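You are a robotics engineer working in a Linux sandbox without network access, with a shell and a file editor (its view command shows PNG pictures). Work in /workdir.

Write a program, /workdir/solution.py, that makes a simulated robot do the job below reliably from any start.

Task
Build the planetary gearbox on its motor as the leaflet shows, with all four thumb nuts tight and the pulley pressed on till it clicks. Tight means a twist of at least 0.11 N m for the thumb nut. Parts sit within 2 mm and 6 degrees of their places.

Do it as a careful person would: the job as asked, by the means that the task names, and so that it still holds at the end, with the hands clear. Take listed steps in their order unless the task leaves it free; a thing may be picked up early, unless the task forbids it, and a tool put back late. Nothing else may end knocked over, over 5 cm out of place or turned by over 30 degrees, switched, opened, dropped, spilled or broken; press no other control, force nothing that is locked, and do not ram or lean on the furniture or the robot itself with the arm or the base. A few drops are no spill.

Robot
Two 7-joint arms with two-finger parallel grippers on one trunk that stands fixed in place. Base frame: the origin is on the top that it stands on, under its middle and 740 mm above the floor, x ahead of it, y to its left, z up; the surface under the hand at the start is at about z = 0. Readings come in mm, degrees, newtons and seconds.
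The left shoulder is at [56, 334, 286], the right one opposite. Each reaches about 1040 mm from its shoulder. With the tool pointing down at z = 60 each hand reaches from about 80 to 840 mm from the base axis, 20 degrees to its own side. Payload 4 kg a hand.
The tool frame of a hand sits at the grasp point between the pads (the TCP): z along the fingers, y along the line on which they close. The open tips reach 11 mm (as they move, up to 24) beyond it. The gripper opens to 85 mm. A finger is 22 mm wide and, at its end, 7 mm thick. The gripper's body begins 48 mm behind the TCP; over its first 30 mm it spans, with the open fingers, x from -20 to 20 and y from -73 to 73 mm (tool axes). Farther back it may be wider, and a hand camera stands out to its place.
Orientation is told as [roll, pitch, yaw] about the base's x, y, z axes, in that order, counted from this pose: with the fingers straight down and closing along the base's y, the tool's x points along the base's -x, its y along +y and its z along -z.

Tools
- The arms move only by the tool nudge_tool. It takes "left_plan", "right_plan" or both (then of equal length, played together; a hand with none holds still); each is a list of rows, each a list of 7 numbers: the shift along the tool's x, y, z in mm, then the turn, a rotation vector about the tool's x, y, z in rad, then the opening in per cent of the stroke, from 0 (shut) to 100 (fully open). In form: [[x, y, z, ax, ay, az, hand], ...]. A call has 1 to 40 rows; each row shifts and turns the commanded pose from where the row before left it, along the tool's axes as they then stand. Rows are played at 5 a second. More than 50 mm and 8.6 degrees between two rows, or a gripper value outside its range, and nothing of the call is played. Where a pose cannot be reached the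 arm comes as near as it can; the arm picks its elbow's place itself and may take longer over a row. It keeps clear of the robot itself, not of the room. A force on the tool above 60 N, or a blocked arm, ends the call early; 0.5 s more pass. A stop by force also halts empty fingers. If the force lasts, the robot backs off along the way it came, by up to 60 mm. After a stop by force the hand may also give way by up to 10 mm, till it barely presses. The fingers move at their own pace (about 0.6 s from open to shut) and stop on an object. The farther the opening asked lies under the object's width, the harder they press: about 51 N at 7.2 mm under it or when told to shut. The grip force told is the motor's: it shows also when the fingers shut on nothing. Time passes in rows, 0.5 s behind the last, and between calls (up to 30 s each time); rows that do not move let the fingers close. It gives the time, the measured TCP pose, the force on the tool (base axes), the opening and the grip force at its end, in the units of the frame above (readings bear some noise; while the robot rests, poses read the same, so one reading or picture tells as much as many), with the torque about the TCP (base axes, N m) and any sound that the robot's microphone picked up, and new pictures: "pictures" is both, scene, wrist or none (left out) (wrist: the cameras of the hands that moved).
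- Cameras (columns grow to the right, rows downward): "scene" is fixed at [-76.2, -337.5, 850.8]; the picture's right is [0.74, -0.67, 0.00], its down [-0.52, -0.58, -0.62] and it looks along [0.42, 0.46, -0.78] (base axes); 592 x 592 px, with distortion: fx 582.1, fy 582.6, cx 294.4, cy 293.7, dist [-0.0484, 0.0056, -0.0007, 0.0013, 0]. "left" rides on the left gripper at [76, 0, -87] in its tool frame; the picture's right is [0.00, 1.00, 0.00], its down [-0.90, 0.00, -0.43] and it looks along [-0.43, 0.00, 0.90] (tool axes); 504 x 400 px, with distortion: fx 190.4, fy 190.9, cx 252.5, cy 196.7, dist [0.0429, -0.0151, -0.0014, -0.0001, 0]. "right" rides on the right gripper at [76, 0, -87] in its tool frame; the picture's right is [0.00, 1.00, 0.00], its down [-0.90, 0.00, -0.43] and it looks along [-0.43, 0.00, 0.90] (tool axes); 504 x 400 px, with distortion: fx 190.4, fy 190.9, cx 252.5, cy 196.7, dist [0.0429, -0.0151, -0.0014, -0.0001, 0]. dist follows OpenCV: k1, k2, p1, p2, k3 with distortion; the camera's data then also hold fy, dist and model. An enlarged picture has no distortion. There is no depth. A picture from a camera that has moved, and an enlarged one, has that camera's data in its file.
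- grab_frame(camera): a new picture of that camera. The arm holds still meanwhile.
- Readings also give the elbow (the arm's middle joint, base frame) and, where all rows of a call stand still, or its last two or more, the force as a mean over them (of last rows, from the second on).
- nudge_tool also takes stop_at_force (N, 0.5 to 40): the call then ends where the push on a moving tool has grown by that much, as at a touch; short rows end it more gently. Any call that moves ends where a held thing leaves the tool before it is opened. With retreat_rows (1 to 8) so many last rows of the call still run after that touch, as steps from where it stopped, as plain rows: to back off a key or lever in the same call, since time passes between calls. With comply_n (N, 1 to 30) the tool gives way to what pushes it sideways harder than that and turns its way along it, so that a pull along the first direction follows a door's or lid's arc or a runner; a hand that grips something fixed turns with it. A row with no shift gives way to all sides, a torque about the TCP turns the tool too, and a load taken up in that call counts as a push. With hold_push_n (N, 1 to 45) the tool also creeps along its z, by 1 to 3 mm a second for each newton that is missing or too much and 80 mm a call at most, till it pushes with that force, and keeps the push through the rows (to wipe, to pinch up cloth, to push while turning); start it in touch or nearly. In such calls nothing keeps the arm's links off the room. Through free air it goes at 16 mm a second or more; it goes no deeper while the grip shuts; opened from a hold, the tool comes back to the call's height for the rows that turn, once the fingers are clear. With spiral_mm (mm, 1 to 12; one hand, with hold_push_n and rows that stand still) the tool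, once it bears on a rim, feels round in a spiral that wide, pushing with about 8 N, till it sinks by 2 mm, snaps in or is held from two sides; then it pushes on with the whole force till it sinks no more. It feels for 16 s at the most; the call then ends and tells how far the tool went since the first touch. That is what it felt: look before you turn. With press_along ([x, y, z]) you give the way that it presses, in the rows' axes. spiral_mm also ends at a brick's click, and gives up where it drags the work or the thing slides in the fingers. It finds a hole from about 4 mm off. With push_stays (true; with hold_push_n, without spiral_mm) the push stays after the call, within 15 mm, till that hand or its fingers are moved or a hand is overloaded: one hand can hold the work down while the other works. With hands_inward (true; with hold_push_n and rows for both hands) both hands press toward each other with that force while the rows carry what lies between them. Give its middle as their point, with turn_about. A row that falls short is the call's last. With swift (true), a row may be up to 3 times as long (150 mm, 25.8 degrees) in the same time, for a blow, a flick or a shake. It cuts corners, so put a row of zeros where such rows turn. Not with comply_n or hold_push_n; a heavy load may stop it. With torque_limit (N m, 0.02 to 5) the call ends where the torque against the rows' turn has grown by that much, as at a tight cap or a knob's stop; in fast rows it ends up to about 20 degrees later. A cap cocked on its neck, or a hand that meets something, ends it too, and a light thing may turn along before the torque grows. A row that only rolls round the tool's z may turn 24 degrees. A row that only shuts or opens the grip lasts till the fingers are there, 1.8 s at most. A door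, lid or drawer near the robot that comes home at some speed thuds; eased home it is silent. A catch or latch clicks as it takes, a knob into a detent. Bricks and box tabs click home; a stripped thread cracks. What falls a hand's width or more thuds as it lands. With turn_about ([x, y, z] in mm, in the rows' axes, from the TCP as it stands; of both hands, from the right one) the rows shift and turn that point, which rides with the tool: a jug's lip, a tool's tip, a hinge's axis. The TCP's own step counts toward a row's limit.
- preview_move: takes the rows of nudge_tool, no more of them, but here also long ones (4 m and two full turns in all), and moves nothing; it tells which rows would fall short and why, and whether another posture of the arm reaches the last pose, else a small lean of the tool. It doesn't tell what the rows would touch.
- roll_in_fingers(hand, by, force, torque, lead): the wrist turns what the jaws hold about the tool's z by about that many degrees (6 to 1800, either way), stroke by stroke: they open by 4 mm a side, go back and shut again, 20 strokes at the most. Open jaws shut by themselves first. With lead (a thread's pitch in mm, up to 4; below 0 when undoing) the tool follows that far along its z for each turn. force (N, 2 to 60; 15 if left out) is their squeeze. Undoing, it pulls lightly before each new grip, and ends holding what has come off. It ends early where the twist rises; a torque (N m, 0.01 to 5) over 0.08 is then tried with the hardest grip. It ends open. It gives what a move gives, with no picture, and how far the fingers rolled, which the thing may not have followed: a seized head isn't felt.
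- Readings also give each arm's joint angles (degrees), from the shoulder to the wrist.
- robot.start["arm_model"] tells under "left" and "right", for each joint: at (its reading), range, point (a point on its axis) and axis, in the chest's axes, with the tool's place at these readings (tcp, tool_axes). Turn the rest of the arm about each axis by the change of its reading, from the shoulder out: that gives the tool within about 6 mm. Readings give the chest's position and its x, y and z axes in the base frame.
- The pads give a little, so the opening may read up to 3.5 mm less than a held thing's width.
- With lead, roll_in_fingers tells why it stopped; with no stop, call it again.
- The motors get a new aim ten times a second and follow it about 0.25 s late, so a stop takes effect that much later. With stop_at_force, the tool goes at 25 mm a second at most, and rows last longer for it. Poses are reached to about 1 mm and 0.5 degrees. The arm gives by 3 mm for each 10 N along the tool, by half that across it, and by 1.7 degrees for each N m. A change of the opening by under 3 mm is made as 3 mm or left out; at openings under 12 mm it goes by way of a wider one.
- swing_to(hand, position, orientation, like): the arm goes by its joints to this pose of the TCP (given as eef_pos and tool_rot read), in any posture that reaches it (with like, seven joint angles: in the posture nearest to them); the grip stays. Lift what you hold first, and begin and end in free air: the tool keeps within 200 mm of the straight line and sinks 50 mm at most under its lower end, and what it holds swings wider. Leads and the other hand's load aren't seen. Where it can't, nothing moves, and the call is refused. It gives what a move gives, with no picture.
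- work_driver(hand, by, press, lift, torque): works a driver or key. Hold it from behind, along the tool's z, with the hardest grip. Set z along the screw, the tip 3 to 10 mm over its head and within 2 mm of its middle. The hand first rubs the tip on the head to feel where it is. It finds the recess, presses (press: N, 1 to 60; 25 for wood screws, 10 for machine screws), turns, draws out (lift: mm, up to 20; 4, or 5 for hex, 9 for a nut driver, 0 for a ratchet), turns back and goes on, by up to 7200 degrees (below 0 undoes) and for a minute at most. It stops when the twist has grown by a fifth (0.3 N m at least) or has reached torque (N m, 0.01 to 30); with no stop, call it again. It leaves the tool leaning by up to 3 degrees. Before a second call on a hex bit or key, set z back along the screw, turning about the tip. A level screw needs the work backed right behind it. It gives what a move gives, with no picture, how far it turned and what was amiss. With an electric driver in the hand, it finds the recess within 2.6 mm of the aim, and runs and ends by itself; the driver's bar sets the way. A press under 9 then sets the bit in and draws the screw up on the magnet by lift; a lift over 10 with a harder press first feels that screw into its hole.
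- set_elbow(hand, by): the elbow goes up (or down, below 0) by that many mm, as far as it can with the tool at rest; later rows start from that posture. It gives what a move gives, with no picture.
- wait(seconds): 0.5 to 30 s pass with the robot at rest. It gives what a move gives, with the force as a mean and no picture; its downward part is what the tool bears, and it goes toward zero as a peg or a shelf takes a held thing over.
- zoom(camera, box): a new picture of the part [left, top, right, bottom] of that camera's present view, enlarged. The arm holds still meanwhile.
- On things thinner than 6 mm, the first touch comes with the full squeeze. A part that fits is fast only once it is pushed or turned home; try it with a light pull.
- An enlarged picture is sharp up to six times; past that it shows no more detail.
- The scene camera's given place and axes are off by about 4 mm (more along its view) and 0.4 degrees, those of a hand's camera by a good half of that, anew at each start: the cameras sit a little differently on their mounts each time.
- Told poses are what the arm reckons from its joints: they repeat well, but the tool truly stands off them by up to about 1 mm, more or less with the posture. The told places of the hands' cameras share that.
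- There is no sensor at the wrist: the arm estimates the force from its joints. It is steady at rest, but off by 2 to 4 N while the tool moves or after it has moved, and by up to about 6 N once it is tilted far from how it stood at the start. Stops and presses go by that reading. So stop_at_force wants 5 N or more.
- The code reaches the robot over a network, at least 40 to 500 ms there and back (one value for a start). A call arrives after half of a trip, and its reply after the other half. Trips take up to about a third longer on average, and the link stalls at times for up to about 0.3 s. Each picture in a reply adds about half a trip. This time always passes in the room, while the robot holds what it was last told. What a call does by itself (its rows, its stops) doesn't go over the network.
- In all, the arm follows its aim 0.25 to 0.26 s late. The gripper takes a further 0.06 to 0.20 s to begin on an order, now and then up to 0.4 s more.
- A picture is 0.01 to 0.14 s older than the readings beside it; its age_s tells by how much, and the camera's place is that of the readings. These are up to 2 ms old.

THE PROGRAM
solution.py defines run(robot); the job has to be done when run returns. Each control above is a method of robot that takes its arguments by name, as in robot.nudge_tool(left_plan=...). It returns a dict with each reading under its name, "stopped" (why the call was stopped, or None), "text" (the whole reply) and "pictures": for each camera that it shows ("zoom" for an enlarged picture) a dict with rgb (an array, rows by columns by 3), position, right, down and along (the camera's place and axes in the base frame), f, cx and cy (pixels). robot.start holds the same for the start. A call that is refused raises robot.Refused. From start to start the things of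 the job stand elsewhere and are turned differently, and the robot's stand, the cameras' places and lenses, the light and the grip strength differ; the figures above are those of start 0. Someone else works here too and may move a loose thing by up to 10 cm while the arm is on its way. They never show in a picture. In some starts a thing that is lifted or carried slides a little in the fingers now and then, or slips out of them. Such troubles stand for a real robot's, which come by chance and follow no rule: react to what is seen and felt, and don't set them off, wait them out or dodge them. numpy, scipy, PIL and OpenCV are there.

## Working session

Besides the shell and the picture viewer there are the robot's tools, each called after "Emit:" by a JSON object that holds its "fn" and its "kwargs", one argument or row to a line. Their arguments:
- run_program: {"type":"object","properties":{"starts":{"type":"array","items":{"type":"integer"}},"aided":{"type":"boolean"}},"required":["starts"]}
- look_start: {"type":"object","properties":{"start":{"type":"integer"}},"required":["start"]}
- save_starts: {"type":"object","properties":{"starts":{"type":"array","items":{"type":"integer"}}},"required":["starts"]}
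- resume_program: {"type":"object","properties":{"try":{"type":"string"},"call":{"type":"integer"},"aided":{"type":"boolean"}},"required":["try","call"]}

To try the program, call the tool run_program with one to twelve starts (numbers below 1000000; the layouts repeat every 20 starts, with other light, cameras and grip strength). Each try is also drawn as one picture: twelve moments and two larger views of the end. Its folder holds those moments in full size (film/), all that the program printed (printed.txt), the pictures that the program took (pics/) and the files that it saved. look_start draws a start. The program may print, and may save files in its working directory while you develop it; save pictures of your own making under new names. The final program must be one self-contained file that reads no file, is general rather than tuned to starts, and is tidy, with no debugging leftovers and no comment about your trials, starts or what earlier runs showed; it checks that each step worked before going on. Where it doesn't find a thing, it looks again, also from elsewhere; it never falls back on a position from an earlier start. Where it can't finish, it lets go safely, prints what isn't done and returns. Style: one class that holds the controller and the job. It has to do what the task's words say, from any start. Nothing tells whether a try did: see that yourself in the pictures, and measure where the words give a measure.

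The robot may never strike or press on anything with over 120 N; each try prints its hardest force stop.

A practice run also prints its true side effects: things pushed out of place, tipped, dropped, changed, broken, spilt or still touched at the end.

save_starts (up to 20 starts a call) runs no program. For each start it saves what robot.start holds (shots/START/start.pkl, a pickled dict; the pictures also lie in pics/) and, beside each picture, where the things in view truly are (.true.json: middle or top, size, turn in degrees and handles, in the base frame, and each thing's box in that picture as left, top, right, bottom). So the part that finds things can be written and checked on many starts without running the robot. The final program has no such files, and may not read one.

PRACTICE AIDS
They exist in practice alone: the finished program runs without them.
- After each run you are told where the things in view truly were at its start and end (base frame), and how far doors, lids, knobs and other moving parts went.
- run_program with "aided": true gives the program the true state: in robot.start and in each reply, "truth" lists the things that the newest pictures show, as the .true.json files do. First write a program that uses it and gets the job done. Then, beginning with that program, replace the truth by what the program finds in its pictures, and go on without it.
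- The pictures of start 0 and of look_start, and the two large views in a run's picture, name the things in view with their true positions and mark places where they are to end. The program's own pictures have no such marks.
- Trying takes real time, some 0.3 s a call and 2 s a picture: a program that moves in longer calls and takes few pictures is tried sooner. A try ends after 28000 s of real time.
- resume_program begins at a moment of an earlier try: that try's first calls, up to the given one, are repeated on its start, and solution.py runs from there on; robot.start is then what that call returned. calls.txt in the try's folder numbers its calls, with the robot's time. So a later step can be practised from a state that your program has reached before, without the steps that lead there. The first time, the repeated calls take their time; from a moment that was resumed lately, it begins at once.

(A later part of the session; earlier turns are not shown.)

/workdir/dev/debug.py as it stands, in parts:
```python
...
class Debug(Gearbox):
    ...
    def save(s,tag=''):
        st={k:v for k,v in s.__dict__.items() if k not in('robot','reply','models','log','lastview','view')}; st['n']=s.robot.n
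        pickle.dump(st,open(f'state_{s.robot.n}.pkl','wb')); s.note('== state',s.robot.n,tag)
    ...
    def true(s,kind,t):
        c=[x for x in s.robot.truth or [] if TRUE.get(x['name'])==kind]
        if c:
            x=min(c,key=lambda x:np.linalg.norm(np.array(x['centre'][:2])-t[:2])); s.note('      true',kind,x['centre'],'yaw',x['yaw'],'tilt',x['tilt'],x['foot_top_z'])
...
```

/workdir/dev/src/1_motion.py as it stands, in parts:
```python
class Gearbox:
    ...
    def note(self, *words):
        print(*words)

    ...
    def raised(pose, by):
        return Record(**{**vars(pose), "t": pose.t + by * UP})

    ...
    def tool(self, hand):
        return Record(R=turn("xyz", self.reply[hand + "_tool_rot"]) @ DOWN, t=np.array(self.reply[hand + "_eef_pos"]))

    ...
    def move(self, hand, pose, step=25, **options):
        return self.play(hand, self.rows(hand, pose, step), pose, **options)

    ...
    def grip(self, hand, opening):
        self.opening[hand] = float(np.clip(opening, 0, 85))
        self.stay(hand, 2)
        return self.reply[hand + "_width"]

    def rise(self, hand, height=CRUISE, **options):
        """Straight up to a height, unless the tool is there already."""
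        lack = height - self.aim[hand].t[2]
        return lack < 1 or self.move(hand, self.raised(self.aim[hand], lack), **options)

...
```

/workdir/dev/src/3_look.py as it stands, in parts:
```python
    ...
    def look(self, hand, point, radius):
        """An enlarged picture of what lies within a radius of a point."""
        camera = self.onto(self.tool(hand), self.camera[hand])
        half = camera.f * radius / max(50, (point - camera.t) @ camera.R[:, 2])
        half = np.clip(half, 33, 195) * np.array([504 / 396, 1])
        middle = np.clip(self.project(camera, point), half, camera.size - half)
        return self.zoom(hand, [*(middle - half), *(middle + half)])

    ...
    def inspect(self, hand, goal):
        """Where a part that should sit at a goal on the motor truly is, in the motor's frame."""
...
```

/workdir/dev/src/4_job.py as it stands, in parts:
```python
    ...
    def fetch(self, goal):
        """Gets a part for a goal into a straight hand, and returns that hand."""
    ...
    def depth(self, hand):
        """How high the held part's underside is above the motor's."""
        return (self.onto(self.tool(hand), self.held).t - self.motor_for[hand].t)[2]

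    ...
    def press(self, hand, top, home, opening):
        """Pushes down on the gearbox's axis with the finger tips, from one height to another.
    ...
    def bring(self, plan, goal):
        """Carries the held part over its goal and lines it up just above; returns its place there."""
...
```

```bash
cd /workdir/dev; cat src/3_look.py src/4_job.py
```

```text
    # ------------------------------------------------------------------ looking

    @staticmethod
    def camera_pose(picture):
        axes = np.c_[picture["right"], picture["down"], picture["along"]]
        return Record(R=Rotation.from_matrix(axes).as_matrix(), t=np.array(picture["position"], float))

    def zoom(self, hand, box):
        picture = self.robot.zoom(camera=hand, box=[int(round(side)) for side in box])["pictures"]["zoom"]
        told = self.camera_pose(picture)
        view = self.make_view(picture["rgb"], told.R, told.t, picture["f"], (picture["cx"], picture["cy"]))
        view.told = told
        return self.mount(view, self.camera[hand].error)

    @staticmethod
    def mount(view, error):
        """Corrects a view for how its camera sits off the told place."""
        view.t = view.told.t + view.told.R @ error[:3]
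        view.R = view.told.R @ Rotation.from_rotvec(error[3:]).as_matrix()
        return view

    def look(self, hand, point, radius):
        """An enlarged picture of what lies within a radius of a point."""
        camera = self.onto(self.tool(hand), self.camera[hand])
        half = camera.f * radius / max(50, (point - camera.t) @ camera.R[:, 2])
        half = np.clip(half, 33, 195) * np.array([504 / 396, 1])
        middle = np.clip(self.project(camera, point), half, camera.size - half)
        return self.zoom(hand, [*(middle - half), *(middle + half)])

    def assembly(self, hand):
        motor = self.motor_for.get(hand, self.motor)
        return [motor] + [self.onto(motor, part) for part in self.built]

    def take_stock(self, hand, views, low, high, scale):
        """Renews the list of loose parts from pictures of the table between two corners."""
        plan = self.from_above(views, low, high, scale)
        known = self.fingers(hand) + (self.assembly(hand) if self.motor else [])
        found = self.detect(plan, known)
        shown = plan.open.copy()
        for thing in known:
            shown &= ~self.silhouette(plan, thing)
        for thing in list(self.loose):
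            twins = [new for new in found if new.kind == thing.kind and np.linalg.norm(new.t - thing.t) < 15]
            body = self.silhouette(plan, thing)
            well_seen = body.any() and shown[body].mean() > .9 and not body[[0, -1]].any() and not body[:, [0, -1]].any()
            if twins and not well_seen:
                found = [new for new in found if new is not twins[0]]
            elif twins or well_seen and scale < 1:
                self.loose = [other for other in self.loose if other is not thing]
        self.loose += found
        return plan

    def survey(self, hand, x, y):
        """Looks over the table from high up; also maps where nothing tall stands."""
        if not self.swing(hand, Record(R=self.pointing(0), t=np.array([x, y, 380.0]))):
            return
        views = [self.zoom(hand, box) for box in
                 ([248, 0, 456, 163], [52, 0, 260, 163], [248, 135, 416, 267], [92, 135, 260, 267])]
        plan = self.take_stock(hand, views, (x - 350, y - 450), (x + 280, y + 450), 1)
        pixels = self.project(plan, np.stack(np.meshgrid(MAP_X, MAP_Y, 0, indexing="ij"), -1)[:, :, 0])
        self.open_map |= cv2.remap(plan.open.astype(np.uint8), pixels.astype(np.float32), None, cv2.INTER_NEAREST) > 0
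        free = self.open_map | (MAP_X < 170)[:, None]
        self.room = MAP_CELL * (ndimage.distance_transform_edt(free) - ndimage.distance_transform_edt(~free))

    def scan(self, hand, point, radius=130):
        """Takes stock of the parts round a point that the camera overlooks."""
        view = self.look(hand, np.r_[point[:2], 0], radius)
        self.take_stock(hand, [view], point[:2] - 1.3 * radius, point[:2] + 1.3 * radius, .6)

    def find_motor(self):
        """Surveys the table with both hands and sets the motor's frame, its x away from the robot."""
        hands = sorted(SIDE, key=lambda hand: SIDE[hand] * self.tool(hand).t[1])
        for hand in hands:
            self.rise(hand, 390)
        for x, y in ((280, 220), (340, 150), (230, 150)):
            for hand in hands:
                self.survey(hand, x, y * SIDE[hand])
            if all(sum(thing.kind == name for thing in self.loose) >= kind.count for name, kind in KINDS.items()):
                break
        for hand in hands:
            self.park(hand)
        motors = [thing for thing in self.loose if thing.kind == "motor"]
        if not motors:
            raise RuntimeError("the motor is nowhere to be seen")
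        self.motor = max(motors, key=lambda thing: thing.merit)
        self.motor.R = turn("z", wrap(yaw_of(self.motor.R), 180))
        self.loose = [thing for thing in self.loose if thing.kind != "motor"]
        self.fixed = [Record(kind="stand", R=np.eye(3), t=thing.t * [1, 1, 0])
                      for thing in self.loose if thing.kind == "bearing"]

    def calibrate(self, hand):
        """Looks at the motor from several sides and solves for its place and the camera's mount."""
        outward = np.degrees(np.arctan2(self.motor.t[1] - 330 * SIDE[hand], self.motor.t[0] - 60))
        motor, views = Record(kind="motor", R=self.motor.R, t=self.motor.t), []
        for side, height in ((-130, CRUISE), (-45, 145), (45, CRUISE), (130, 145)):
            pose = Record(R=self.pointing(outward + side), t=np.r_[motor.t[:2] - polar(12, outward + side), height])
            if self.travel(hand, pose) and (height == CRUISE or self.move(hand, pose)):
                view = self.look(hand, motor.t + 55 * UP, 58)
                view.others = self.fingers(hand)
                view.motor = self.refine(view, self.search(view, motor, view.others, 15), view.others, rise=3)
                views.append(view)
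        views = [view for view in views if view.motor.score > .25]
        if len(views) < 3:
            raise RuntimeError("the motor cannot be made out from nearby")
        motor.t = np.mean([view.motor.t for view in views], 0) * [1, 1, 0]
        solved, sigma = np.zeros(10), np.array([20, 20, .3, .1, 3, 3, 3, .005, .005, .005])
        for i, reach in enumerate((3, 3, 8, 6, 4, 3, 3, 2, 2)):
            rows = []
            for view in views:
                points, offsets, weights, slopes = self.match_edges(view, view.motor if i < 2 else motor, view.others, reach)
                if i < 2:
                    here = self.within(view.motor, Record(R=np.eye(3), t=points)).t @ motor.R.T + motor.t
                    offsets, points = offsets + ((points - here) * slopes).sum(1), here
                rows.append(np.c_[slopes, np.cross(points - motor.t, slopes)[:, 2], -slopes @ view.told.R,
                                  -np.cross(points - view.t, slopes) @ view.told.R, offsets, weights])
            rows = np.concatenate(rows)
            step = self.solve(rows[:, :10], rows[:, 10], rows[:, 11], 99 if i < 2 else reach, solved, sigma)
            solved += step
            motor.t, motor.R = motor.t + step[:3], turn("z", np.degrees(step[3])) @ motor.R
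            for view in views:
                before = Record(R=view.R, t=view.t)
                self.mount(view, solved[4:])
                view.motor = self.onto(view, self.within(before, view.motor))
        self.camera[hand].error, self.motor_for[hand] = solved[4:], motor
        return views

    def check(self, hand, part, reach):
        """Takes a close look at a loose part; tells whether it stands about where it was thought to."""
        kind, others = KINDS[part.kind], self.fingers(hand)
        view = self.look(hand, part.t + kind.height / 2 * UP, kind.radius + reach + 12)
        fit = self.locate(view, part, others, reach, rise=.1)
        tinted = self.tinted(self.tones(view.rgb) - self.table_tone(view.rgb), part.kind).astype(np.float32)
        self.note("check", part.kind, fit.t, yaw_of(fit.R), fit.score, self.sample(view, tinted, fit, *kind.face).mean())
        if fit.score < .25 or self.sample(view, tinted, fit, *kind.face).mean() < .3:
            return False
        part.t = np.r_[fit.t[:2], part.t[2]]
        part.R = turn("z", yaw_of(part.R) + wrap(yaw_of(fit.R) - yaw_of(part.R), kind.period or 360))
        return True

    def check_hold(self, hand):
        """Measures how the part sits in the fingers; tells whether it is still there."""
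        tool, others = self.tool(hand), self.fingers(hand)
        part = self.onto(tool, self.held)
        kind = KINDS[part.kind]
        view = self.look(hand, part.t + kind.height / 4 * UP, max(kind.radius + 12, 48))
        fit = self.refine(view, self.search(view, part, others, 3), others, shift=2, rise=.4, lean=2, spin=5)
        free = self.refine(view, fit, others, shift=5, rise=5, lean=5, spin=5)
        motor = self.refine(view, self.motor_for[hand], others + [fit] + self.assembly(hand)[1:], shift=1, rise=.2, spin=.5, reaches=(4, 3, 2))
        self.note("hold", part.kind, "moved", (fit.t - part.t) @ tool.R, "tilt", tilt_of(fit.R), "spin", yaw_of(fit.R @ part.R.T), fit.score,
                  "| free", (free.t - fit.t) @ tool.R, tilt_of(free.R), free.score, "| motor", motor.t - self.motor_for[hand].t, motor.score)
        self.held = self.within(tool, fit)
        return fit.score > .2

    def inspect(self, hand, goal):
        """Where a part that should sit at a goal on the motor truly is, in the motor's frame."""
        motor, kind = self.motor_for[hand], KINDS[goal.kind]
        others, part = self.fingers(hand) + self.assembly(hand), self.onto(motor, goal)
        self.view = view = self.look(hand, part.t + 8 * UP, 40)
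        spins = np.arange(-kind.period / 2, kind.period / 2, 5) if 0 < kind.period < 90 else (0,)
        found = self.search(view, part, others, 6, spins)
        ray = found.t + kind.face[1] * UP - view.t
        found.t = found.t + ray * ((part.t - found.t)[:2] @ ray[:2]) / (ray[:2] @ ray[:2] + 20)
        return self.within(motor, self.refine(view, found, others, shift=.5, rise=2, lean=1.5))

    def tooth_phase(self, view, ring):
        """The direction of one of the ring gear's teeth, from the stripes that they make."""
        angles = np.arange(0, 360, 1.0)
        circle = np.c_[polar(24.8, angles), np.full(360, 16.5)] + ring.t
        pixels = self.project(view, circle).astype(np.float32)
        shade = cv2.remap(self.tones(view.rgb)[..., 2], pixels[None, :, 0], pixels[None, :, 1], cv2.INTER_LINEAR)[0]
        stripes = np.clip(shade - ndimage.uniform_filter1d(shade, 11, mode="wrap"), -.2, .2)
        wave = (stripes * np.exp(33j * np.radians(angles))).mean()
        self.note("ring teeth", np.degrees(np.angle(wave)) / 33, abs(wave))
        return np.degrees(np.angle(wave)) / 33

    # ------------------------------------------------------------------ planning grips

    def grip_pose(self, part, heading, tilt=0, offset=0):
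        """The tool's pose that holds a part. A tilted hand takes it low, by its widest."""
        grip, R = GRIPS[part.kind], self.pointing(heading, tilt)
        width, low = self.grip_size(part.kind, tilt)
        along = offset - 11 * np.clip(tilt / 35, -1, 1)
        low += (11 - abs(along)) * np.sin(np.radians(abs(tilt)))
        return Record(R=R, t=part.t + low * UP - R @ [along, 0, self.tip(width)])

    @staticmethod
    def grip_size(name, tilt):
        grip = GRIPS[name]
        return (grip.bulk, 1.5) if tilt and name != "plate" else (grip.width, grip.low)

    def surroundings(self, hand, without=None):
        things = [thing for thing in self.loose if thing is not without] + self.fixed + self.assembly(hand)
        return np.r_[self.blocks(things), self.robot_blocks(hand)]

    def seat_costs(self, hand, goal, offset):
        """The cost of letting go of a part at its goal, for the tool's headings in steps of 2.5 degrees."""
        goal, grip = self.onto(self.assembly(hand)[0], goal), GRIPS[goal.kind]
        points, blocks = self.hand_points(grip.width + 3, grip.width), self.blocks(self.assembly(hand))
        if goal.kind in ("planet", "bearing", "nut"):
            goal = self.raised(goal, 5)
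        return np.array([self.cost(hand, self.grip_pose(goal, yaw_of(goal.R) + 2.5 * i, 0, offset), points, blocks)
                         for i in range(144)])

    def plan_grip(self, part, goal, barred):
        """The best way to take a part: so that it can be seated directly, or else just to move it."""
        grip, period = GRIPS[part.kind], KINDS[part.kind].period or 2.5
        offsets = (-2, 2) if part.kind == "planet" else (0,)
        seats = {(hand, offset): self.seat_costs(hand, goal, offset) for hand in SIDE for offset in offsets}
        easiest = min(costs.min() for costs in seats.values())
        plans = []

        def consider(hand, tilt, offset, every, direct):
            blocks, width = self.surroundings(hand, part), self.grip_size(part.kind, tilt)[0]
            points = self.hand_points(width + 10, width)
            for turned in np.arange(0, 360, every):
                if (hand, turned // 30, tilt) not in barred:
                    pose = self.grip_pose(part, yaw_of(part.R) + turned, tilt, offset)
                    ways = np.rint((turned + np.arange(0, 360, period)) / 2.5).astype(int) % 144
                    extra = seats[hand, offset][ways].min() - easiest if direct else 5 + abs(tilt) / 14
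                    plans.append(Record(hand=hand, turned=turned, tilt=tilt, offset=offset, direct=direct,
                                        cost=self.cost(hand, pose, points, blocks) + extra + (hand != self.working) / 2))

        for hand, offset in seats:
            consider(hand, 0, offset, grip.every, True)
        if min((plan.cost for plan in plans), default=np.inf) > 5.5:
            for hand in SIDE:
                for tilt in range(-42, 43, 7):
                    consider(hand, tilt, 0, max(grip.every, 15), False)
        return min(plans, key=lambda plan: plan.cost)

    def plan_rest(self, hand):
        """The tool's pose that sets the held part down where a straight hand can take it again."""
        name, blocks = self.held.kind, self.surroundings(hand)
        spots = np.array([(x, y, 0.0) for x in range(160, 460, 15) for y in range(-330, 331, 15)])
        room = np.minimum(self.distance(spots, blocks), self.room[(spots[:, 0].astype(int) - MAP_X[0]) // MAP_CELL,
                                                                  (spots[:, 1].astype(int) - MAP_Y[0]) // MAP_CELL])
        from_feet = np.hypot(spots[:, 0] - 60, abs(spots[:, 1]) - 330)
        merit = np.minimum(room - KINDS[name].radius, 55) - np.maximum(0, 290 - from_feet) \
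            - np.maximum(0, 210 - np.hypot(*spots.T[:2])) - np.linalg.norm(spots - self.aim[hand].t * [1, 1, 0], axis=1) / 25
        width = self.reply[hand + "_width"]
        points, best = self.hand_points(width + 10, width), (np.inf, None)
        for spot in spots[np.argsort(-merit)[:40:5]]:
            for yaw in range(0, 360, 15):
                pose = self.carrying(Record(R=turn("z", yaw), t=spot))
                cost = self.cost(hand, pose, points, blocks)
                if cost < best[0] - .5:
                    best = cost, pose
        return best[1]

    def carrying(self, pose):
        """The tool's pose that brings the held part to a pose."""
        R = pose.R @ self.held.R.T
        return Record(R=R, t=pose.t - R @ self.held.t)

    # ------------------------------------------------------------------ taking parts

    def choose(self, name):
        """The likeliest loose part of a kind; looks over the table again if none is known."""
        for x, y in ((280, 220), (340, 150), (230, 150), (None, None)):
            parts = sorted((thing for thing in self.loose if thing.kind == name), key=lambda thing: -thing.merit)
            if parts:
                left = KINDS[name].count - sum(part.kind == name for part in self.built)
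                return min(parts[:left], key=lambda part: self.strain(self.working or "left", self.grip_pose(part, 0)))
            if x is None:
                raise RuntimeError(f"no {name} is to be seen")
            for hand in SIDE:
                if self.working:
                    self.park(self.working)
                self.survey(hand, x, y * SIDE[hand])
                self.park(hand)

    def take(self, part, plan):
        """Takes a part as planned and lifts it; tells whether it is in the hand."""
        hand, kind = plan.hand, KINDS[part.kind]
        width = self.grip_size(part.kind, plan.tilt)[0]

        def pose():
            return self.grip_pose(part, yaw_of(part.R) + plan.turned, plan.tilt, plan.offset)

        if not self.travel(hand, pose()):
            return None
        self.grip(hand, max(width + 10, 50))
        if not self.check(hand, part, 12):
            self.scan(hand, part.t)
            return False
        self.opening[hand] = width + 10
        if not self.move(hand, self.raised(pose(), kind.height + 14)):
            return None
        if not self.check(hand, part, 4):
            self.rise(hand)
            self.scan(hand, part.t)
            return False
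        self.move(hand, self.raised(pose(), kind.height + 4))
        arrived = self.move(hand, pose(), step=4, stop_at_force=10)
        self.note("take", part.kind, "off", (self.tool(hand).t - pose().t) @ pose().R)
        if not arrived and self.tool(hand).t[2] - pose().t[2] > 1.5:
            self.rise(hand)
            self.scan(hand, part.t)
            return None
        held = self.grip(hand, width - 7)
        self.note("grip", held, self.reply[hand + "_grip_force"])
        if not width - 4 < held < width + 2:
            self.grip(hand, width + 10)
            self.rise(hand)
            self.scan(hand, part.t)
            return False
        self.held = self.within(self.tool(hand), part)
        self.held.t = self.held.t * [1, 0, 1]
        self.loose = [thing for thing in self.loose if thing is not part]
        self.move(hand, self.raised(self.aim[hand], 20), step=5)
        return True

    def set_down(self, hand):
        """Stands the held part on a free place of the table."""
        pose = self.plan_rest(hand)
        self.travel(hand, pose)
        self.move(hand, self.raised(pose, 12))
        self.move(hand, self.raised(pose, -.5), step=2, stop_at_force=7)
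        part = self.onto(self.tool(hand), self.held)
        self.grip(hand, self.reply[hand + "_width"] + 12)
        self.held = None
        self.loose.append(Record(kind=part.kind, R=turn("z", yaw_of(part.R)), t=part.t * [1, 1, 0], merit=1))
        self.move(hand, self.raised(self.aim[hand], 30), step=8)

    def fetch(self, goal):
        """Gets a part for a goal into a straight hand, and returns that hand."""
        barred = set()
        for _ in range(12):
            part = self.choose(goal.kind)
            plan = self.plan_grip(part, goal, barred)
            self.note("plan", part.kind, part.t, plan)
            if plan.cost > 200:
                break
            taken = self.take(part, plan)
            if taken is None:
                barred.add((plan.hand, plan.turned // 30, plan.tilt))
            elif taken and not plan.direct:
                self.set_down(plan.hand)
                barred = set()
            elif taken:
                return plan
        raise RuntimeError(f"the {goal.kind} cannot be taken")

    # ------------------------------------------------------------------ seating parts

    def depth(self, hand):
        """How high the held part's underside is above the motor's."""
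        return (self.onto(self.tool(hand), self.held).t - self.motor_for[hand].t)[2]

    def line_up(self, hand, place, height):
        """Brings the held part upright to a height over its place."""
        want = self.carrying(Record(R=place.R, t=np.r_[place.t[:2], self.motor_for[hand].t[2] + height]))
        self.move(hand, want, step=3, stop_at_force=12)
        self.note("   line", self.tool(hand).t - want.t, np.degrees(Rotation.from_matrix(self.tool(hand).R @ want.R.T).as_rotvec()))

    def press(self, hand, top, home, opening):
        """Pushes down on the gearbox's axis with the finger tips, from one height to another.
        Tells how high they ended and whether something clicked."""
        motor = self.motor_for[hand]
        self.grip(hand, opening)
        reach = motor.t[2] + self.tip(opening)
        pose = Record(R=self.pointing(yaw_of(self.aim[hand].R @ DOWN) + 180), t=np.r_[motor.t[:2], reach + top + 2])
        self.move(hand, pose, step=5, stop_at_force=10)
        idle, clicked = self.reply[hand + "_contact_force"][2], False
        for _ in range(14):
            height, force = self.tool(hand).t[2] - reach, self.reply[hand + "_contact_force"][2] - idle
            self.note("   press", height, force, [line for line in self.reply["text"].splitlines() if not line.startswith(("left_", "right_", "chest", "t:"))])
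            if force > 50:
                break
            self.move(hand, self.raised(self.aim[hand], -np.clip((54 - force) / 3.3, 2, 8)), step=1.5)
        self.move(hand, pose, step=5)
        return height, clicked

    def lower(self, hand, height, force=14):
        """Lowers the held part till it is at a height or meets something; tells how far it is short."""
        self.move(hand, self.raised(self.aim[hand], height - self.depth(hand)), step=2.5, stop_at_force=force)
        self.note("   lower", self.depth(hand), self.reply[hand + "_contact_force"], self.reply["stopped"])
        return self.depth(hand) - height

    def bring(self, plan, goal):
        """Carries the held part over its goal and lines it up just above; returns its place there."""
        hand, grip, period = plan.hand, GRIPS[goal.kind], KINDS[goal.kind].period or 2.5
        place = self.onto(self.motor_for[hand], goal)
        turns = np.arange(0, 360, period)
        seats = self.seat_costs(hand, goal, plan.offset)
        best = turns[seats[np.rint((plan.turned + turns) / 2.5).astype(int) % 144].argmin()]
        place.R = turn("z", best) @ place.R
        over = self.carrying(self.raised(place, grip.entry + 9 - goal.t[2]))
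        self.note("seat cost", seats[int(round((plan.turned + best) / 2.5)) % 144], "heading", yaw_of(over.R @ DOWN) + 180)
        self.travel(hand, over)
        self.move(hand, self.raised(over, 30))
        self.move(hand, over, step=5, stop_at_force=12)
        self.check_hold(hand)
        self.line_up(hand, place, grip.entry + 1)
        return place

    def let_go(self, hand, by):
        width = GRIPS[self.held.kind].width
        self.grip(hand, width + by)
        self.held = None
        self.move(hand, self.raised(self.aim[hand], 135 - self.aim[hand].t[2]), step=5, stop_at_force=15)

    def add(self, name, at=(0, 0), yaw=0):
        grip = GRIPS[name]
        goal = Record(kind=name, R=turn("z", yaw), t=np.r_[at, grip.seat])
        plan = self.fetch(goal)
        hand = plan.hand
        place = self.bring(plan, goal)
        short = self.lower(hand, grip.seat - .3)
        if short > 2.5:
            self.stay(hand, 2, hold_push_n=12, spiral_mm=3)
            self.note("   spiral", self.depth(hand), self.reply["text"][:300])
        self.let_go(hand, 3 if name == "planet" else 6)
        self.grip(hand, 70)
        part = self.inspect(hand, goal)
        self.note("inspect", name, part.t - goal.t, tilt_of(part.R), yaw_of(part.R), part.score)
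        self.built.append(part)
        return part

    def build(self):
        self.find_motor()
        for hand in SIDE:
            self.calibrate(hand)
        sun = self.add("sun")
        carrier = self.add("carrier")
        ring = self.add("ring")
        motor = self.motor_for[self.working]
        phase = self.tooth_phase(self.view, self.onto(motor, ring)) - yaw_of(motor.R)
        for k in range(3):
            angle = yaw_of(carrier.R) + 120 * k
            self.add("planet", carrier.t[:2] + polar(15.75, angle), angle + ((phase - angle) * 33 + 180) / 12)
        self.add("plate", carrier.t[:2], yaw_of(carrier.R))
        self.add("cover")
        self.add("bearing")


def run(robot):
    Gearbox(robot).build()
```

```bash
cd /workdir/dev; cat mk.py debug.py; cat t8.py; cat t10.py; cat geo.py; ls /workdir /workdir/runs 2>/dev/null
```

```text
"""mk.py final | debug [extra.py] [state.pkl]"""
import sys,glob,base64,zlib
s=''.join(open(f).read() for f in sorted(glob.glob('/workdir/dev/src/*.py')))
if sys.argv[1]!='final':
    s+=open('/workdir/dev/debug.py').read()
    for a in sys.argv[2:]:
        s+=f"\nSTATE={base64.b64encode(zlib.compress(open(a,'rb').read()))!r}\n" if a.endswith('.pkl') else open(a).read()
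compile(s,'solution.py','exec'); open('/workdir/solution.py','w').write(s); print(len(s.splitlines()),'lines')


# ---- development wrapper (not part of the final program)
import pickle, traceback, time, os, base64, zlib
np.set_printoptions(precision=2, suppress=True, linewidth=250)
TRUE={'sun gear':'sun','planet carrier':'carrier','ring gear':'ring','planet gear':'planet','output plate':'plate','gearbox cover':'cover','output bearing':'bearing','thumb nut':'nut','belt pulley':'pulley'}
class Spy:
    def __init__(s, robot, log):
        s.r=robot; s.log=log; s.n=0; s.truth=None; s.Refused=robot.Refused; s.start=robot.start
    def __getattr__(s, name):
        f=getattr(s.r,name)
        def call(**k):
            try: o=f(**k)
            except s.Refused as e:
                s.log.write(f'      REFUSED {name} {str(e)[:400]}\n'); raise
            s.n+=1
            if 'truth' in o and name=='zoom': s.truth=o['truth']
            h=k.get('hand') or k.get('camera') or ('left' if 'left_plan' in k else 'right')
            opts={a:b for a,b in k.items() if a not in('left_plan','right_plan','hand','camera','position','orientation','like','box')}
            if h+'_eef_pos' in o:
                s.log.write(f"      #{s.n} t{o['t']:.0f} {name[:5]} {h[0]} {o[h+'_eef_pos']} {o[h+'_tool_rot']} F{o[h+'_contact_force']} w{o[h+'_width']}/{o[h+'_grip_force']:.0f} J{np.round(o[h+'_joint angles']).astype(int).tolist()} {opts or ''} {o['stopped'] or ''} {o.get('sound') or ''}\n")
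            s.text.write(f'#{s.n} {name} {k}\n{o.get("text")}\n')
            s.log.flush()
            return o
        return call
class Debug(Gearbox):
    def __init__(s, robot):
        s.log=open('log.txt','w'); spy=Spy(robot,s.log); spy.text=open('text.txt','w'); s.pics=0; s.lastview=None
        if STATE:
            st=pickle.loads(zlib.decompress(base64.b64decode(STATE))); spy.n=st.pop('n')
            s.robot,s.reply=spy,robot.start
            s.models={name: s.make_model(b) for name,b in SHAPES.items()}
            s.__dict__.update(st)
        else: super().__init__(spy)
    def note(s,*w):
        s.log.write(' '.join(f'{x:.2f}' if isinstance(x,(float,np.floating)) else str(x) for x in w)+'\n'); s.log.flush()
    def save(s,tag=''):
        st={k:v for k,v in s.__dict__.items() if k not in('robot','reply','models','log','lastview','view')}; st['n']=s.robot.n
        pickle.dump(st,open(f'state_{s.robot.n}.pkl','wb')); s.note('== state',s.robot.n,tag)
    def zoom(s,hand,box):
        v=super().zoom(hand,box); s.pics+=1; v.n=s.robot.n; v.im=None; s.lastview=v
        pickle.dump(dict(rgb=v.rgb,R=v.R,t=v.t,f=v.f,centre=v.centre,told=v.told,tool=s.tool(hand),fingers=s.fingers(hand),held=s.held,truth=s.robot.truth,motor=s.motor_for.get(hand),built=s.built),open(f'v{v.n:03d}.pkl','wb'))
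        cv2.imwrite(f'v{v.n:03d}.jpg',v.rgb[:,:,::-1])
        return v
    def refine(s,view,thing,others=(),**k):
        fit=super().refine(view,thing,others,**k)
        if hasattr(view,'n'):
            if view.im is None: view.im={}
            view.im[fit.kind]=s.edges(view,fit,others)[1]
            im=(255*(view.rgb[:,:,::-1]/255.)**.7).astype(np.uint8).copy()
            for px in view.im.values():
                for u in px: cv2.circle(im,tuple(np.rint(u).astype(int)),0,(255,255,0),-1)
            cv2.putText(im,f'{view.n} '+' '.join(view.im),(4,16),0,.5,(255,255,255),1)
            cv2.imwrite(f'v{view.n:03d}.jpg',im,[cv2.IMWRITE_JPEG_QUALITY,92])
        return fit
    def true(s,kind,t):
        c=[x for x in s.robot.truth or [] if TRUE.get(x['name'])==kind]
        if c:
            x=min(c,key=lambda x:np.linalg.norm(np.array(x['centre'][:2])-t[:2])); s.note('      true',kind,x['centre'],'yaw',x['yaw'],'tilt',x['tilt'],x['foot_top_z'])
    def calibrate(s,hand):
        vs=super().calibrate(hand); e=s.camera[hand].error; m=s.motor_for[hand]
        s.note('cal',hand,e[:3],np.degrees(e[3:]),'motor',m.t,yaw_of(m.R),'res',[((f:=s.refine(v,m,v.others)).t-m.t).round(2).tolist()+[round(float(f.score),2)] for v in vs])
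    def find_motor(s):
        super().find_motor(); s.note('found',' '.join(f'{t.kind}{t.t[:2].round().astype(int).tolist()}{t.merit:.2f}' for t in s.loose))
    def check(s,hand,part,reach):
        o=super().check(hand,part,reach); s.true(part.kind,part.t); return o
    def inspect(s,hand,goal,*a,**k):
        o=super().inspect(hand,goal,*a,**k); s.true(goal.kind,s.onto(s.motor_for[hand],goal).t); return o
    def add(s,name,*a,**k):
        s.save(name); return super().add(name,*a,**k)
STATE=None
def run(robot):
    g=Debug(robot)
    try: main(g)
    except Exception: g.note(traceback.format_exc()); print(traceback.format_exc()[-600:])
    g.save('end')
def main(g): g.build()
import pickle,sys,glob,time
exec(open('/workdir/dev/src/0_head.py').read()+'\nclass G:\n'+open('/workdir/dev/src/2_vision.py').read())
from mont import mont
np.set_printoptions(precision=1,suppress=True,linewidth=200)
g=G(); t0=time.time(); g.models={k:g.make_model(b) for k,b in SHAPES.items()}; print(time.time()-t0)
NAME={'sun gear':'sun','planet carrier':'carrier','ring gear':'ring','planet gear':'planet','output plate':'plate','gearbox cover':'cover','output bearing':'bearing','thumb nut':'nut','belt pulley':'pulley'}
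def V(p): return g.make_view(p['rgb'],Rotation.from_matrix(np.c_[p['right'],p['down'],p['along']]).as_matrix(),np.array(p['position']),p['f'],(p['cx'],p['cy']))
res={};ims=[]
for s in sys.argv[1:]:
    out,T=pickle.load(open(f'/workdir/runs/007_start{s}/survey.pkl','rb'))
    from geo import truth
    T=list({(t['name'],tuple(t['centre'])):t for t in T+truth(int(s))}.values())
    got=set()
    for hand in('left','right'):
        t0=time.time()
        plan=g.from_above([V(p) for h,p in out if h==hand],(-80,-650),(600,650),1.0)
        found=g.detect(plan); low=plan.open
        im=(255*(plan.rgb[:,:,::-1]/255.)**.7).astype(np.uint8); im[~low]//=2
        for f in found:
            c=[(np.linalg.norm(np.array(t['centre'][:2])-f.t[:2]),i) for i,t in enumerate(T) if NAME.get(t['name'])==f.kind]
            if f.kind=='motor':
                b=[t for t in T if t['name']=='output bearing'][0]['centre']; d=np.linalg.norm(f.t[:2]-b[:2]); ok=abs(d-115)<15 and f.score>.25
            else: ok=bool(c) and min(c)[0]<8
            if ok and f.kind!='motor': got.add(min(c)[1])
            res.setdefault((f.kind,ok),[]).append((round(f.merit,2),round(f.score,2),0,s+hand[0],f.t[:2].round().astype(int).tolist()))
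            if 1:
                for u in g.edges(plan,f)[1]: cv2.circle(im,tuple(np.rint(u).astype(int)),0,(255,255,0) if ok else (0,0,255),-1)
        ims.append(np.rot90(im))
    print(s,round(time.time()-t0,1),'missed',[(t['name'],t['centre']) for i,t in enumerate(T) if i not in got and t['name'] in NAME])
for k in KINDS:
    a=sorted(res.get((k,True),[])); b=sorted(res.get((k,False),[]),reverse=True)
    f=lambda L:' '.join(f"{float(x[0]):.2f}/{float(x[1]):.2f}@{x[3]}{x[4]}" for x in L)
    print(k,len(a),'med',np.median([x[0] for x in a]),np.median([x[1] for x in a]),'\n   low',f(a[:4]),'\n   false',len(b),f(b[:5]))
mont(ims[:4],'/workdir/dev/m.png',2,.7)
# offline planner test on the true layouts
import glob,time,sys
exec(''.join(open(f).read() for f in sorted(glob.glob('/workdir/dev/src/*.py'))))
import pickle
from geo import truth
np.set_printoptions(precision=0,suppress=True,linewidth=200)
NAME={'sun gear':'sun','planet carrier':'carrier','ring gear':'ring','planet gear':'planet','output plate':'plate','gearbox cover':'cover','output bearing':'bearing','thumb nut':'nut','belt pulley':'pulley'}
def world(s):
    g=Gearbox(Record(start=pickle.load(open(f'/workdir/shots/{s}/start.pkl','rb')))); T=truth(s)
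    b=[t for t in T if t['name']=='output bearing'][0]; y=b['yaw']+90
    g.motor=Record(kind='motor',R=turn('z',y),t=np.r_[b['centre'][:2],0]+turn('z',y)@[10,120,0])
    g.loose=[Record(kind=NAME[t['name']],R=turn('z',t['yaw']+90*(NAME[t['name']] in('carrier','plate'))),t=np.r_[t['centre'][:2],KINDS[NAME[t['name']]].rest],merit=1) for t in T if t['name'] in NAME]
    g.fixed=[Record(kind='stand',R=np.eye(3),t=np.r_[b['centre'][:2],0])]
    L=[t for t in T if t['name']=='leaflet'][0]; X,Y=np.meshgrid(MAP_X,MAP_Y,indexing='ij'); d=np.dstack([X-L['centre'][0],Y-L['centre'][1]])@turn('z',L['yaw']+90)[:2,:2]
    free=(~((d[...,0]>-96)&(abs(d[...,1])<215))&(X<520))|(X<170)
    g.room=MAP_CELL*(ndimage.distance_transform_edt(free)-ndimage.distance_transform_edt(~free))
    return g
if __name__=='__main__':
  for s in map(int,sys.argv[1:]):
    g=world(s); out=[]; t0=time.time()
    for name,at,yaw in [('sun',(0,0),0),('carrier',(0,0),0),('ring',(0,0),0)]+[('planet',p,7*i) for i,p in enumerate(PINS)]+[('plate',(0,0),0),('cover',(0,0),0),('bearing',(0,0),0)]+[('nut',p,0) for p in STUDS]+[('pulley',(0,0),0)]:
        goal=Record(kind=name,R=turn('z',yaw),t=np.r_[at,GRIPS[name].seat])
        if any(t.kind==name for t in g.loose):
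            part=g.choose(name); p=g.plan_grip(part,goal,set()); g.working=p.hand
            out.append(f"{name[:4]}{p.hand[0]}{p.cost:.0f}"+(f"/t{p.tilt}{part.t[:2]}" if not p.direct else ''))
            g.loose=[t for t in g.loose if t is not part]
        g.built.append(goal)
    print(s,round(time.time()-t0),' '.join(out))
import numpy as np, cv2, pickle, json
def cam(s,c='scene'): return pickle.load(open(f'/workdir/shots/{s}/start.pkl','rb'))['pictures'][c]
def ray(p,uv):
    K=np.array([[p['f'],0,p['cx']],[0,p.get('fy',p['f']),p['cy']],[0,0,1.]])
    d=np.array(p.get('dist',np.zeros(5)),float)
    x,y=cv2.undistortPoints(np.array([[uv]],float),K,d)[0,0]
    v=p['along']+x*p['right']+y*p['down']; return p['position'],v/np.linalg.norm(v)
def tri(rays):
    A=sum(np.eye(3)-np.outer(d,d) for o,d in rays); b=sum((np.eye(3)-np.outer(d,d))@o for o,d in rays)
    X=np.linalg.solve(A,b)
    return X,[round(float(np.linalg.norm(np.cross(X-o,d))),2) for o,d in rays]
def onz(r,z):
    o,d=r; return o+d*(z-o[2])/d[2]
def truth(s):
    th={}
    for c in ('scene','left','right'):
        for t in json.load(open(f'/workdir/shots/{s}/pics/000_{c}.true.json'))['things']:
            th[(t['name'],tuple(t['centre']))]=t
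    return list(th.values())
def Z(run,n): return pickle.load(open(f'/workdir/runs/{run}/{n}.pkl','rb'))['pictures']['zoom']
def bgr(p): return p['rgb'][:,:,::-1].copy()
def proj(p,X):
    d=np.asarray(X,float)-p['position']; z=d@p['along']
    return np.stack([p['cx']+p['f']*(d@p['right'])/z,p['cy']+p['f']*(d@p['down'])/z],-1)
/workdir:
dev
pics
runs
shots
solution.py
start0

/workdir/runs:
002_start4
003_start13
004_start13
005_start13
006_start13
007_start0
007_start11
007_start14
007_start16
007_start17
007_start18
007_start2
007_start4
007_start5
007_start6
007_start8
007_start9
008_start1
009_start1
010_start1
011_start1
012_start1
013_start1
```

```bash
cd /workdir/dev; cat x1.py; ls /workdir/runs/011_start1 | grep -v '^v' ; cat /workdir/runs/011_start1/log.txt | cut -c1-260 | tail -80
```

```text
def tail(g): return [l for l in g.reply["text"].splitlines() if not l.startswith(("left_", "right_", "chest", "t:","right joints"))]
def main(g):
    h='right'; g.aim[h]=g.tool(h)
    def tr():
        g.look(h,g.tool(h).t-[0,0,25],30); return [(x['yaw'],x['foot_top_z']) for x in g.robot.truth if x['name']=='thumb nut' and x['centre'][2]>50]
    t=g.tool(h).t
    for tq in (.13,.13,.16,.16,.2,.25,.3,.4,.5,.7,1.0):
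        g.aim[h]=g.tool(h); g.opening[h]=29.2
        g.rise(h,150); g.swing(h,Record(R=g.pointing(-20),t=np.r_[344.2,34.9,150])); g.move(h,Record(R=g.pointing(-20),t=np.r_[344.2,34.9,119]),step=5,stop_at_force=10)
        g.reply=g.robot.roll_in_fingers(hand=h,by=120,force=15,torque=tq,lead=.8); g.note(tq,tail(g),tr(),g.reply[h+'_tool_rot'])
calls.txt
film
film.png
log.txt
pics
printed.txt
solution.py
state_342.pkl
state_350.pkl
text.txt
      #314 t630 nudge r [320.2, 11.1, 138.9] [0.1, 0.1, -179.8] F[-0.2, -0.3, 0.7] w12.7/0 J[54, 28, 1, 104, 0, 48, -52]   
      #315 t632 nudge r [319.9, 10.9, 123.8] [0.1, 0.1, -179.8] F[-0.2, 0.0, 2.3] w12.7/0 J[53, 29, 1, 105, -1, 46, -52] {'stop_at_force': 10}  
   press 99.57 0.00 ["right joints allow a turn about the tool's z of: [180.0, -290.0]"]
      #316 t634 nudge r [320.4, 11.6, 122.6] [-0.1, 0.3, -179.8] F[-1.3, -2.3, 14.1] w12.7/1 J[53, 29, 1, 106, -1, 45, -52]   
   press 98.37 11.80 ["right joints allow a turn about the tool's z of: [180.0, -290.0]"]
      #317 t636 nudge r [320.9, 12.1, 121.8] [-0.2, 0.3, -179.7] F[-4.8, -4.8, 29.2] w13.2/2 J[53, 29, 1, 106, -1, 45, -52]   
   press 97.57 26.90 ["right joints allow a turn about the tool's z of: [180.0, -290.0]"]
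      #318 t638 nudge r [320.6, 12.7, 120.0] [-0.3, 0.4, -179.8] F[-6.5, -7.1, 40.3] w10.5/6 J[53, 29, 1, 106, -1, 44, -52]   
   press 95.77 38.00 ["right joints allow a turn about the tool's z of: [180.0, -290.0]"]
      #319 t640 nudge r [320.9, 12.8, 114.3] [-0.2, 0.1, -179.8] F[-5.9, -6.3, 40.2] w10.5/5 J[53, 30, 1, 106, -1, 44, -52]   
   press 90.07 37.90 ["right joints allow a turn about the tool's z of: [180.0, -290.0]"]
      #320 t642 nudge r [320.9, 12.8, 114.3] [-0.2, 0.1, -179.8] F[-7.5, -8.4, 48.6] w10.5/5 J[53, 30, 1, 106, -1, 44, -52]   
   press 90.07 46.30 ["right joints allow a turn about the tool's z of: [180.0, -290.0]"]
      #321 t643 nudge r [320.9, 12.8, 114.3] [-0.2, 0.1, -179.8] F[-8.5, -9.8, 54.9] w10.5/5 J[53, 30, 1, 106, -1, 44, -52]   
   press 90.07 52.60 ["right joints allow a turn about the tool's z of: [180.0, -290.0]"]
      #322 t645 nudge r [321.0, 11.8, 114.7] [-0.3, 0.0, 179.9] F[-1.2, -0.5, 2.3] w9.7/0 J[53, 30, 1, 106, -1, 44, -52]  stopped in row 4 (right hand): the held thing left the tool; the commanded pose is now the measured one 
      #323 t646 nudge r [321.1, 12.0, 134.8] [-0.4, 0.0, 179.9] F[-0.6, -0.5, 0.7] w12.4/0 J[53, 28, 1, 105, -1, 47, -52]   
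      #324 t648 nudge r [321.1, 12.2, 134.6] [-0.3, 0.0, 179.9] F[-0.6, -0.2, 0.9] w69.9/0 J[53, 28, 1, 105, -1, 47, -52]   
      true bearing [320.0, 10.0, 87.0] yaw -123.00 tilt 0 [83.0, 90.0]
[-0.08 -0.06 82.75] 0.83
plan nut [ 436.04 -188.55   -0.02] namespace(hand='right', turned=np.int64(45), tilt=0, offset=0, direct=True, cost=np.float64(0.001370295923062046))
      #326 t651 nudge r [321.2, 11.7, 189.9] [-0.4, 0.0, 179.9] F[-0.6, -1.5, 1.2] w69.9/0 J[53, 23, 1, 100, -1, 56, -52]   
      #327 t656 swing r [436.3, -189.2, 189.8] [-0.1, -0.1, -135.1] F[0.0, 0.4, 1.7] w69.9/0 J[18, 20, -3, 105, 1, 55, 24]   
      #328 t657 nudge r [436.3, -189.0, 190.0] [-0.1, -0.1, -135.1] F[-0.1, 0.4, 1.7] w50.0/0 J[18, 20, -3, 105, 1, 55, 23]   
check nut [ 439.08 -193.19   -0.03] 0.00 0.73 1.00
      true nut [438.0, -194.0, 7.0] yaw 96.00 tilt 0 [0.0, 13.0]
      #330 t660 nudge r [438.9, -193.5, 55.1] [-0.1, -0.1, -135.2] F[-0.1, -0.4, 2.5] w30.0/0 J[19, 35, -1, 114, 1, 32, 24]   
check nut [ 438.71 -193.96   -0.04] 0.00 0.65 1.00
      true nut [438.0, -194.0, 7.0] yaw 96.00 tilt 0 [0.0, 13.0]
      #332 t662 nudge r [438.9, -194.3, 44.6] [-0.1, -0.1, -135.2] F[-1.2, -0.4, 2.8] w30.0/0 J[19, 36, -1, 114, 1, 30, 24]   
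      #333 t664 nudge r [438.8, -194.1, 27.6] [-0.1, -0.1, -135.2] F[-0.6, 0.5, 2.4] w30.0/0 J[19, 38, -1, 115, 1, 27, 24] {'stop_at_force': 10}  
take nut off [-0.03  0.17  0.47]
      #334 t666 nudge r [438.9, -194.1, 27.8] [-0.1, -0.1, -135.2] F[-0.6, 0.5, 2.5] w19.7/38 J[19, 38, -1, 115, 1, 27, 24]   
grip 19.70 37.60
      #335 t668 nudge r [439.2, -193.7, 48.3] [0.0, 0.0, -135.2] F[-0.6, -0.5, 0.5] w19.7/38 J[19, 35, -1, 114, 1, 30, 24]   
seat cost 0.03 heading 52.17
      #336 t670 nudge r [438.6, -194.6, 190.5] [-0.1, 0.0, -135.1] F[-0.5, 1.0, 0.8] w19.7/38 J[18, 20, -2, 105, 1, 55, 24]   
      #337 t672 swing r [343.8, 35.2, 189.9] [-0.2, 0.0, -127.9] F[1.5, -0.9, 0.2] w19.7/38 J[50, 27, -2, 94, 1, 59, -1]   
      #338 t674 nudge r [344.1, 34.6, 163.6] [-0.2, 0.0, -128.0] F[-0.5, -0.3, 0.6] w19.7/38 J[50, 29, -2, 96, 1, 55, -1]   
      #339 t676 nudge r [344.0, 34.8, 133.0] [-0.2, 0.0, -128.0] F[0.1, -1.6, 1.5] w19.7/38 J[50, 32, -2, 98, 1, 50, -1] {'stop_at_force': 12}  
hold nut moved [-0.54  0.59  0.17] tilt 0.94 spin -0.00 0.62 | free [-2.53 -0.2   2.87] 2.06 0.76 | motor [ 0.1  -0.04  0.01] 0.83
      #341 t678 nudge r [344.4, 35.4, 126.0] [-1.1, -0.1, -127.9] F[-0.4, -1.7, 0.4] w19.7/38 J[49, 33, -3, 98, 1, 49, 0] {'stop_at_force': 12}  
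   line [-0.12  0.04  0.02] [-0.07 -0.   -0.07]
      #342 t680 nudge r [344.8, 35.1, 122.9] [-1.0, -0.1, -128.0] F[-0.9, -1.8, 1.0] w19.7/38 J[49, 33, -3, 98, 1, 49, 0] {'stop_at_force': 8} stopped in row 4 (right hand): the force on the tool changed by as much as was asked; the commanded pose now lies on 
   lower 94.92 [-0.9, -1.8, 1.0] stopped in row 4 (right hand): the force on the tool changed by as much as was asked; the commanded pose now lies on the row's line, as far along as the tool got
== state 342 nut down
      #343 t703 roll_ r [344.7, 34.8, 122.1] [0.9, -0.2, 51.8] F[-0.8, -0.1, 0.4] w29.2/0 J[76, 36, 38, 100, -28, 53, -154] {'by': 360, 'force': 15, 'torque': 0.13, 'lead': 0.8}  
360 94.14 ['fingers rolled: 360.0', 'strokes: 3'] ['stopped', 'text', 't', 'fingers rolled', 'strokes', 'truth', 'pictures']
      true nut [344.0, 34.0, 100.0] yaw 104.00 tilt 0 [94.0, 107.0]
      #345 t735 roll_ r [344.3, 34.5, 121.0] [0.8, -0.1, 51.9] F[0.2, -1.3, 1.2] w29.2/0 J[76, 36, 38, 100, -28, 53, -154] {'by': 360, 'force': 15, 'torque': 0.13, 'lead': 0.8}  
360 93.04 ['fingers rolled: 360.0', 'strokes: 3'] ['stopped', 'text', 't', 'fingers rolled', 'strokes', 'truth', 'pictures']
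      true nut [344.0, 34.0, 100.0] yaw 105.00 tilt 0 [93.0, 106.0]
      #347 t793 roll_ r [344.7, 35.3, 120.4] [0.3, -0.8, 51.4] F[0.9, -0.9, 0.3] w29.2/0 J[77, 36, 39, 101, -28, 52, -155] {'by': 720, 'force': 15, 'torque': 0.13, 'lead': 0.8}  
720 92.44 ['fingers rolled: 720.0', 'strokes: 5'] ['stopped', 'text', 't', 'fingers rolled', 'strokes', 'truth', 'pictures']
      true nut [344.0, 34.0, 98.0] yaw 105.00 tilt 0 [92.0, 105.0]
      #349 t858 roll_ r [344.1, 34.9, 119.0] [-0.4, -1.1, 95.2] F[2.0, 0.1, 1.7] w29.2/0 J[71, 34, 30, 101, -22, 49, -116] {'by': 1800, 'force': 15, 'torque': 0.13, 'lead': 0.8} the twist at the wrist rose to the torque asked for 
1800 91.04 ['fingers rolled: 718.0', 'strokes: 6', 'stopped: the twist at the wrist rose to the torque asked for'] ['stopped', 'text', 't', 'fingers rolled', 'strokes', 'truth', 'pictures']
      true nut [344.0, 34.0, 96.0] yaw 88.00 tilt 0 [90.0, 103.0]
== state 350 end
```

```bash
cd /workdir; grep -il 'sound\|click\|thud' runs/*/text.txt; grep -ih 'sound\|click\|thud' runs/*/text.txt | sort | uniq -c | head; sed -n 1,40p runs/011_start1/text.txt | cut -c1-300; ls pics | head -30
```

```text
#314 nudge_tool {'right_plan': [[0, 0, 0, 0, 0, 0, 14.705882352941178], [0, 0, 0, 0, 0, 0, 14.705882352941178]]}
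t: 630.0
left_eef_pos: [169.7, 320.1, 450.0]
left_tool_rot: [-0.1, 0.0, -179.9]
left_contact_force: [1.1, 0.0, -0.3]
left_mean force: [1.1, 0.05, -0.35]
left_wrist_torque: [0.2, 0.02, 0.06]
left_width: 70.5
left_grip_force: 0.1
left_joint angles: [5.8, -26.6, 0.4, 98.6, 0.3, 108.1, -5.5]
left_elbow: [-127.0, 354.3, 662.0]
right_eef_pos: [320.2, 11.1, 138.9]
right_tool_rot: [0.1, 0.1, -179.8]
right_contact_force: [-0.2, -0.3, 0.7]
right_mean force: [-0.21, -0.35, 0.75]
right_wrist_torque: [0.06, -0.11, 0.02]
right_width: 12.7
right_grip_force: 0.1
right_joint angles: [53.5, 27.6, 1.2, 104.3, -0.5, 48.1, -51.8]
right_elbow: [180.0, -175.9, 659.0]
right joints allow a turn about the tool's z of: [180.0, -290.0]
chest position: [0.1, -0.0, 285.8]
chest axes: [[1.0, 0.0, 0.0], [0.0, 1.0, 0.0], [0.0, 0.0, 1.0]]
#315 nudge_tool {'right_plan': [[0.0, 0.0, 4.998250057307838, 0.0, 0.0, 8.164311994315688e-17, 14.705882352941178], [0.0, 0.0, 4.998250057307838, 0.0, 0.0, 8.164311994315688e-17, 14.705882352941178], [0.0, 0.0, 4.998250057307838, 0.0, 0.0, 8.164311994315688e-17, 14.705882352941178]], 'stop_at_force'
t: 631.6
left_eef_pos: [169.7, 320.1, 450.0]
left_tool_rot: [-0.1, 0.0, -179.9]
left_contact_force: [1.1, 0.1, -0.3]
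left_wrist_torque: [0.19, 0.02, 0.06]
left_width: 70.5
left_grip_force: 0.3
left_joint angles: [5.8, -26.6, 0.4, 98.6, 0.3, 108.1, -5.5]
left_elbow: [-127.0, 354.3, 662.0]
right_eef_pos: [319.9, 10.9, 123.8]
right_tool_rot: [0.1, 0.1, -179.8]
right_contact_force: [-0.2, 0.0, 2.3]
right_wrist_torque: [-0.02, -0.09, 0.19]
right_width: 12.7
right_grip_force: 0.0
right_joint angles: [53.4, 29.0, 1.1, 105.4, -0.6, 45.6, -51.8]
```

```bash
cd /workdir/dev; cat > x1.py <<'EOF'
def tail(g): return [l for l in g.reply["text"].splitlines() if not l.startswith(("left_", "right_", "chest", "t:","right joints","left joints"))]
def main(g):
    h='right'; g.aim[h]=g.tool(h); g.opening[h]=29.2; g.held=None
    g.built.append(Record(kind='nut',R=np.eye(3),t=np.r_[24,24,90.]))
    g.rise(h)
    goal=Record(kind='pulley',R=np.eye(3),t=np.r_[0,0,91.])
    plan=g.fetch(goal); h=plan.hand
    place=g.bring(plan,goal)
    g.save('over')
    for i in range(8):
        g.move(h,g.raised(g.aim[h],-2.5),step=1.25)
        g.note('push',g.depth(h),g.reply[h+'_contact_force'],tail(g),list(g.reply.keys())[-5:])
        if g.reply[h+'_contact_force'][2]>22: break
    g.look(h,g.tool(h).t-[0,0,20],40); g.true('pulley',g.tool(h).t)
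    g.grip(h,34); g.held=None; g.aim[h]=g.tool(h); g.rise(h,160); g.grip(h,70)
    p=g.inspect(h,goal); g.note(p.t,p.score)
    g.save('released')
    g.press(h,124.5,109,0)
    g.rise(h,150); g.grip(h,70)
    p=g.inspect(h,goal); g.note(p.t,p.score)
EOF
python mk.py debug x1.py /workdir/runs/011_start1/state_350.pkl
```

```text
1160 lines
```

Emit:
{"fn": "resume_program", "kwargs": {
  "try": "011_start1",
  "call": 350,
  "aided": true
}}

```text
start 1: the program ran to its end; ended at 925 s after 38 calls; force stops 0; side effects: none; picture: runs/014_start1/film.png
truly, at the start (base frame, mm): sun gear middle [447.0, 148.0, 9.0], turned -102.0 degrees; planet carrier middle [207.0, -130.0, 14.0], turned -170.0 degrees; ring gear middle [154.0, -16.0, 9.0], turned -40.0 degrees; planet gear middle [376.0, 209.0, 9.0], turned 125.0 degrees; planet gear middle [416.0, 15.0, 9.0], turned -21.0 degrees; planet gear middle [317.0, 272.0, 9.0], turned -164.0 degrees; output plate middle [346.0, 105.0, 17.0], turned -82.0 degrees; gearbox cover middle [323.0, -326.0, 12.0], turned 126.0 degrees; output bearing middle [310.0, -115.0, 15.0], turned -90.0 degrees; thumb nut middle [438.0, -194.0, 7.0], turned 96.0 degrees; thumb nut middle [433.0, -118.0, 7.0], turned 144.0 degrees; thumb nut middle [379.0, -51.0, 7.0], turned -158.0 degrees; thumb nut middle [257.0, -62.0, 7.0], turned -29.0 degrees; belt pulley middle [316.0, 182.0, 9.0], turned 118.0 degrees; leaflet middle [587.0, -19.0, 133.0], turned -89.0 degrees
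truly, at the end (base frame, mm): ring gear middle [320.0, 10.0, 59.0], turned -90.0 degrees; gearbox cover middle [320.0, 10.0, 79.0], turned -180.0 degrees; output bearing middle [320.0, 10.0, 87.0], turned -123.0 degrees; thumb nut middle [344.0, 34.0, 96.0], turned 88.0 degrees; thumb nut middle [433.0, -118.0, 7.0], turned 144.0 degrees; thumb nut middle [379.0, -51.0, 7.0], turned -158.0 degrees; thumb nut middle [257.0, -62.0, 7.0], turned -29.0 degrees; belt pulley middle [320.0, 10.0, 100.0], turned 98.0 degrees; leaflet middle [587.0, -19.0, 133.0], turned -89.0 degrees
```

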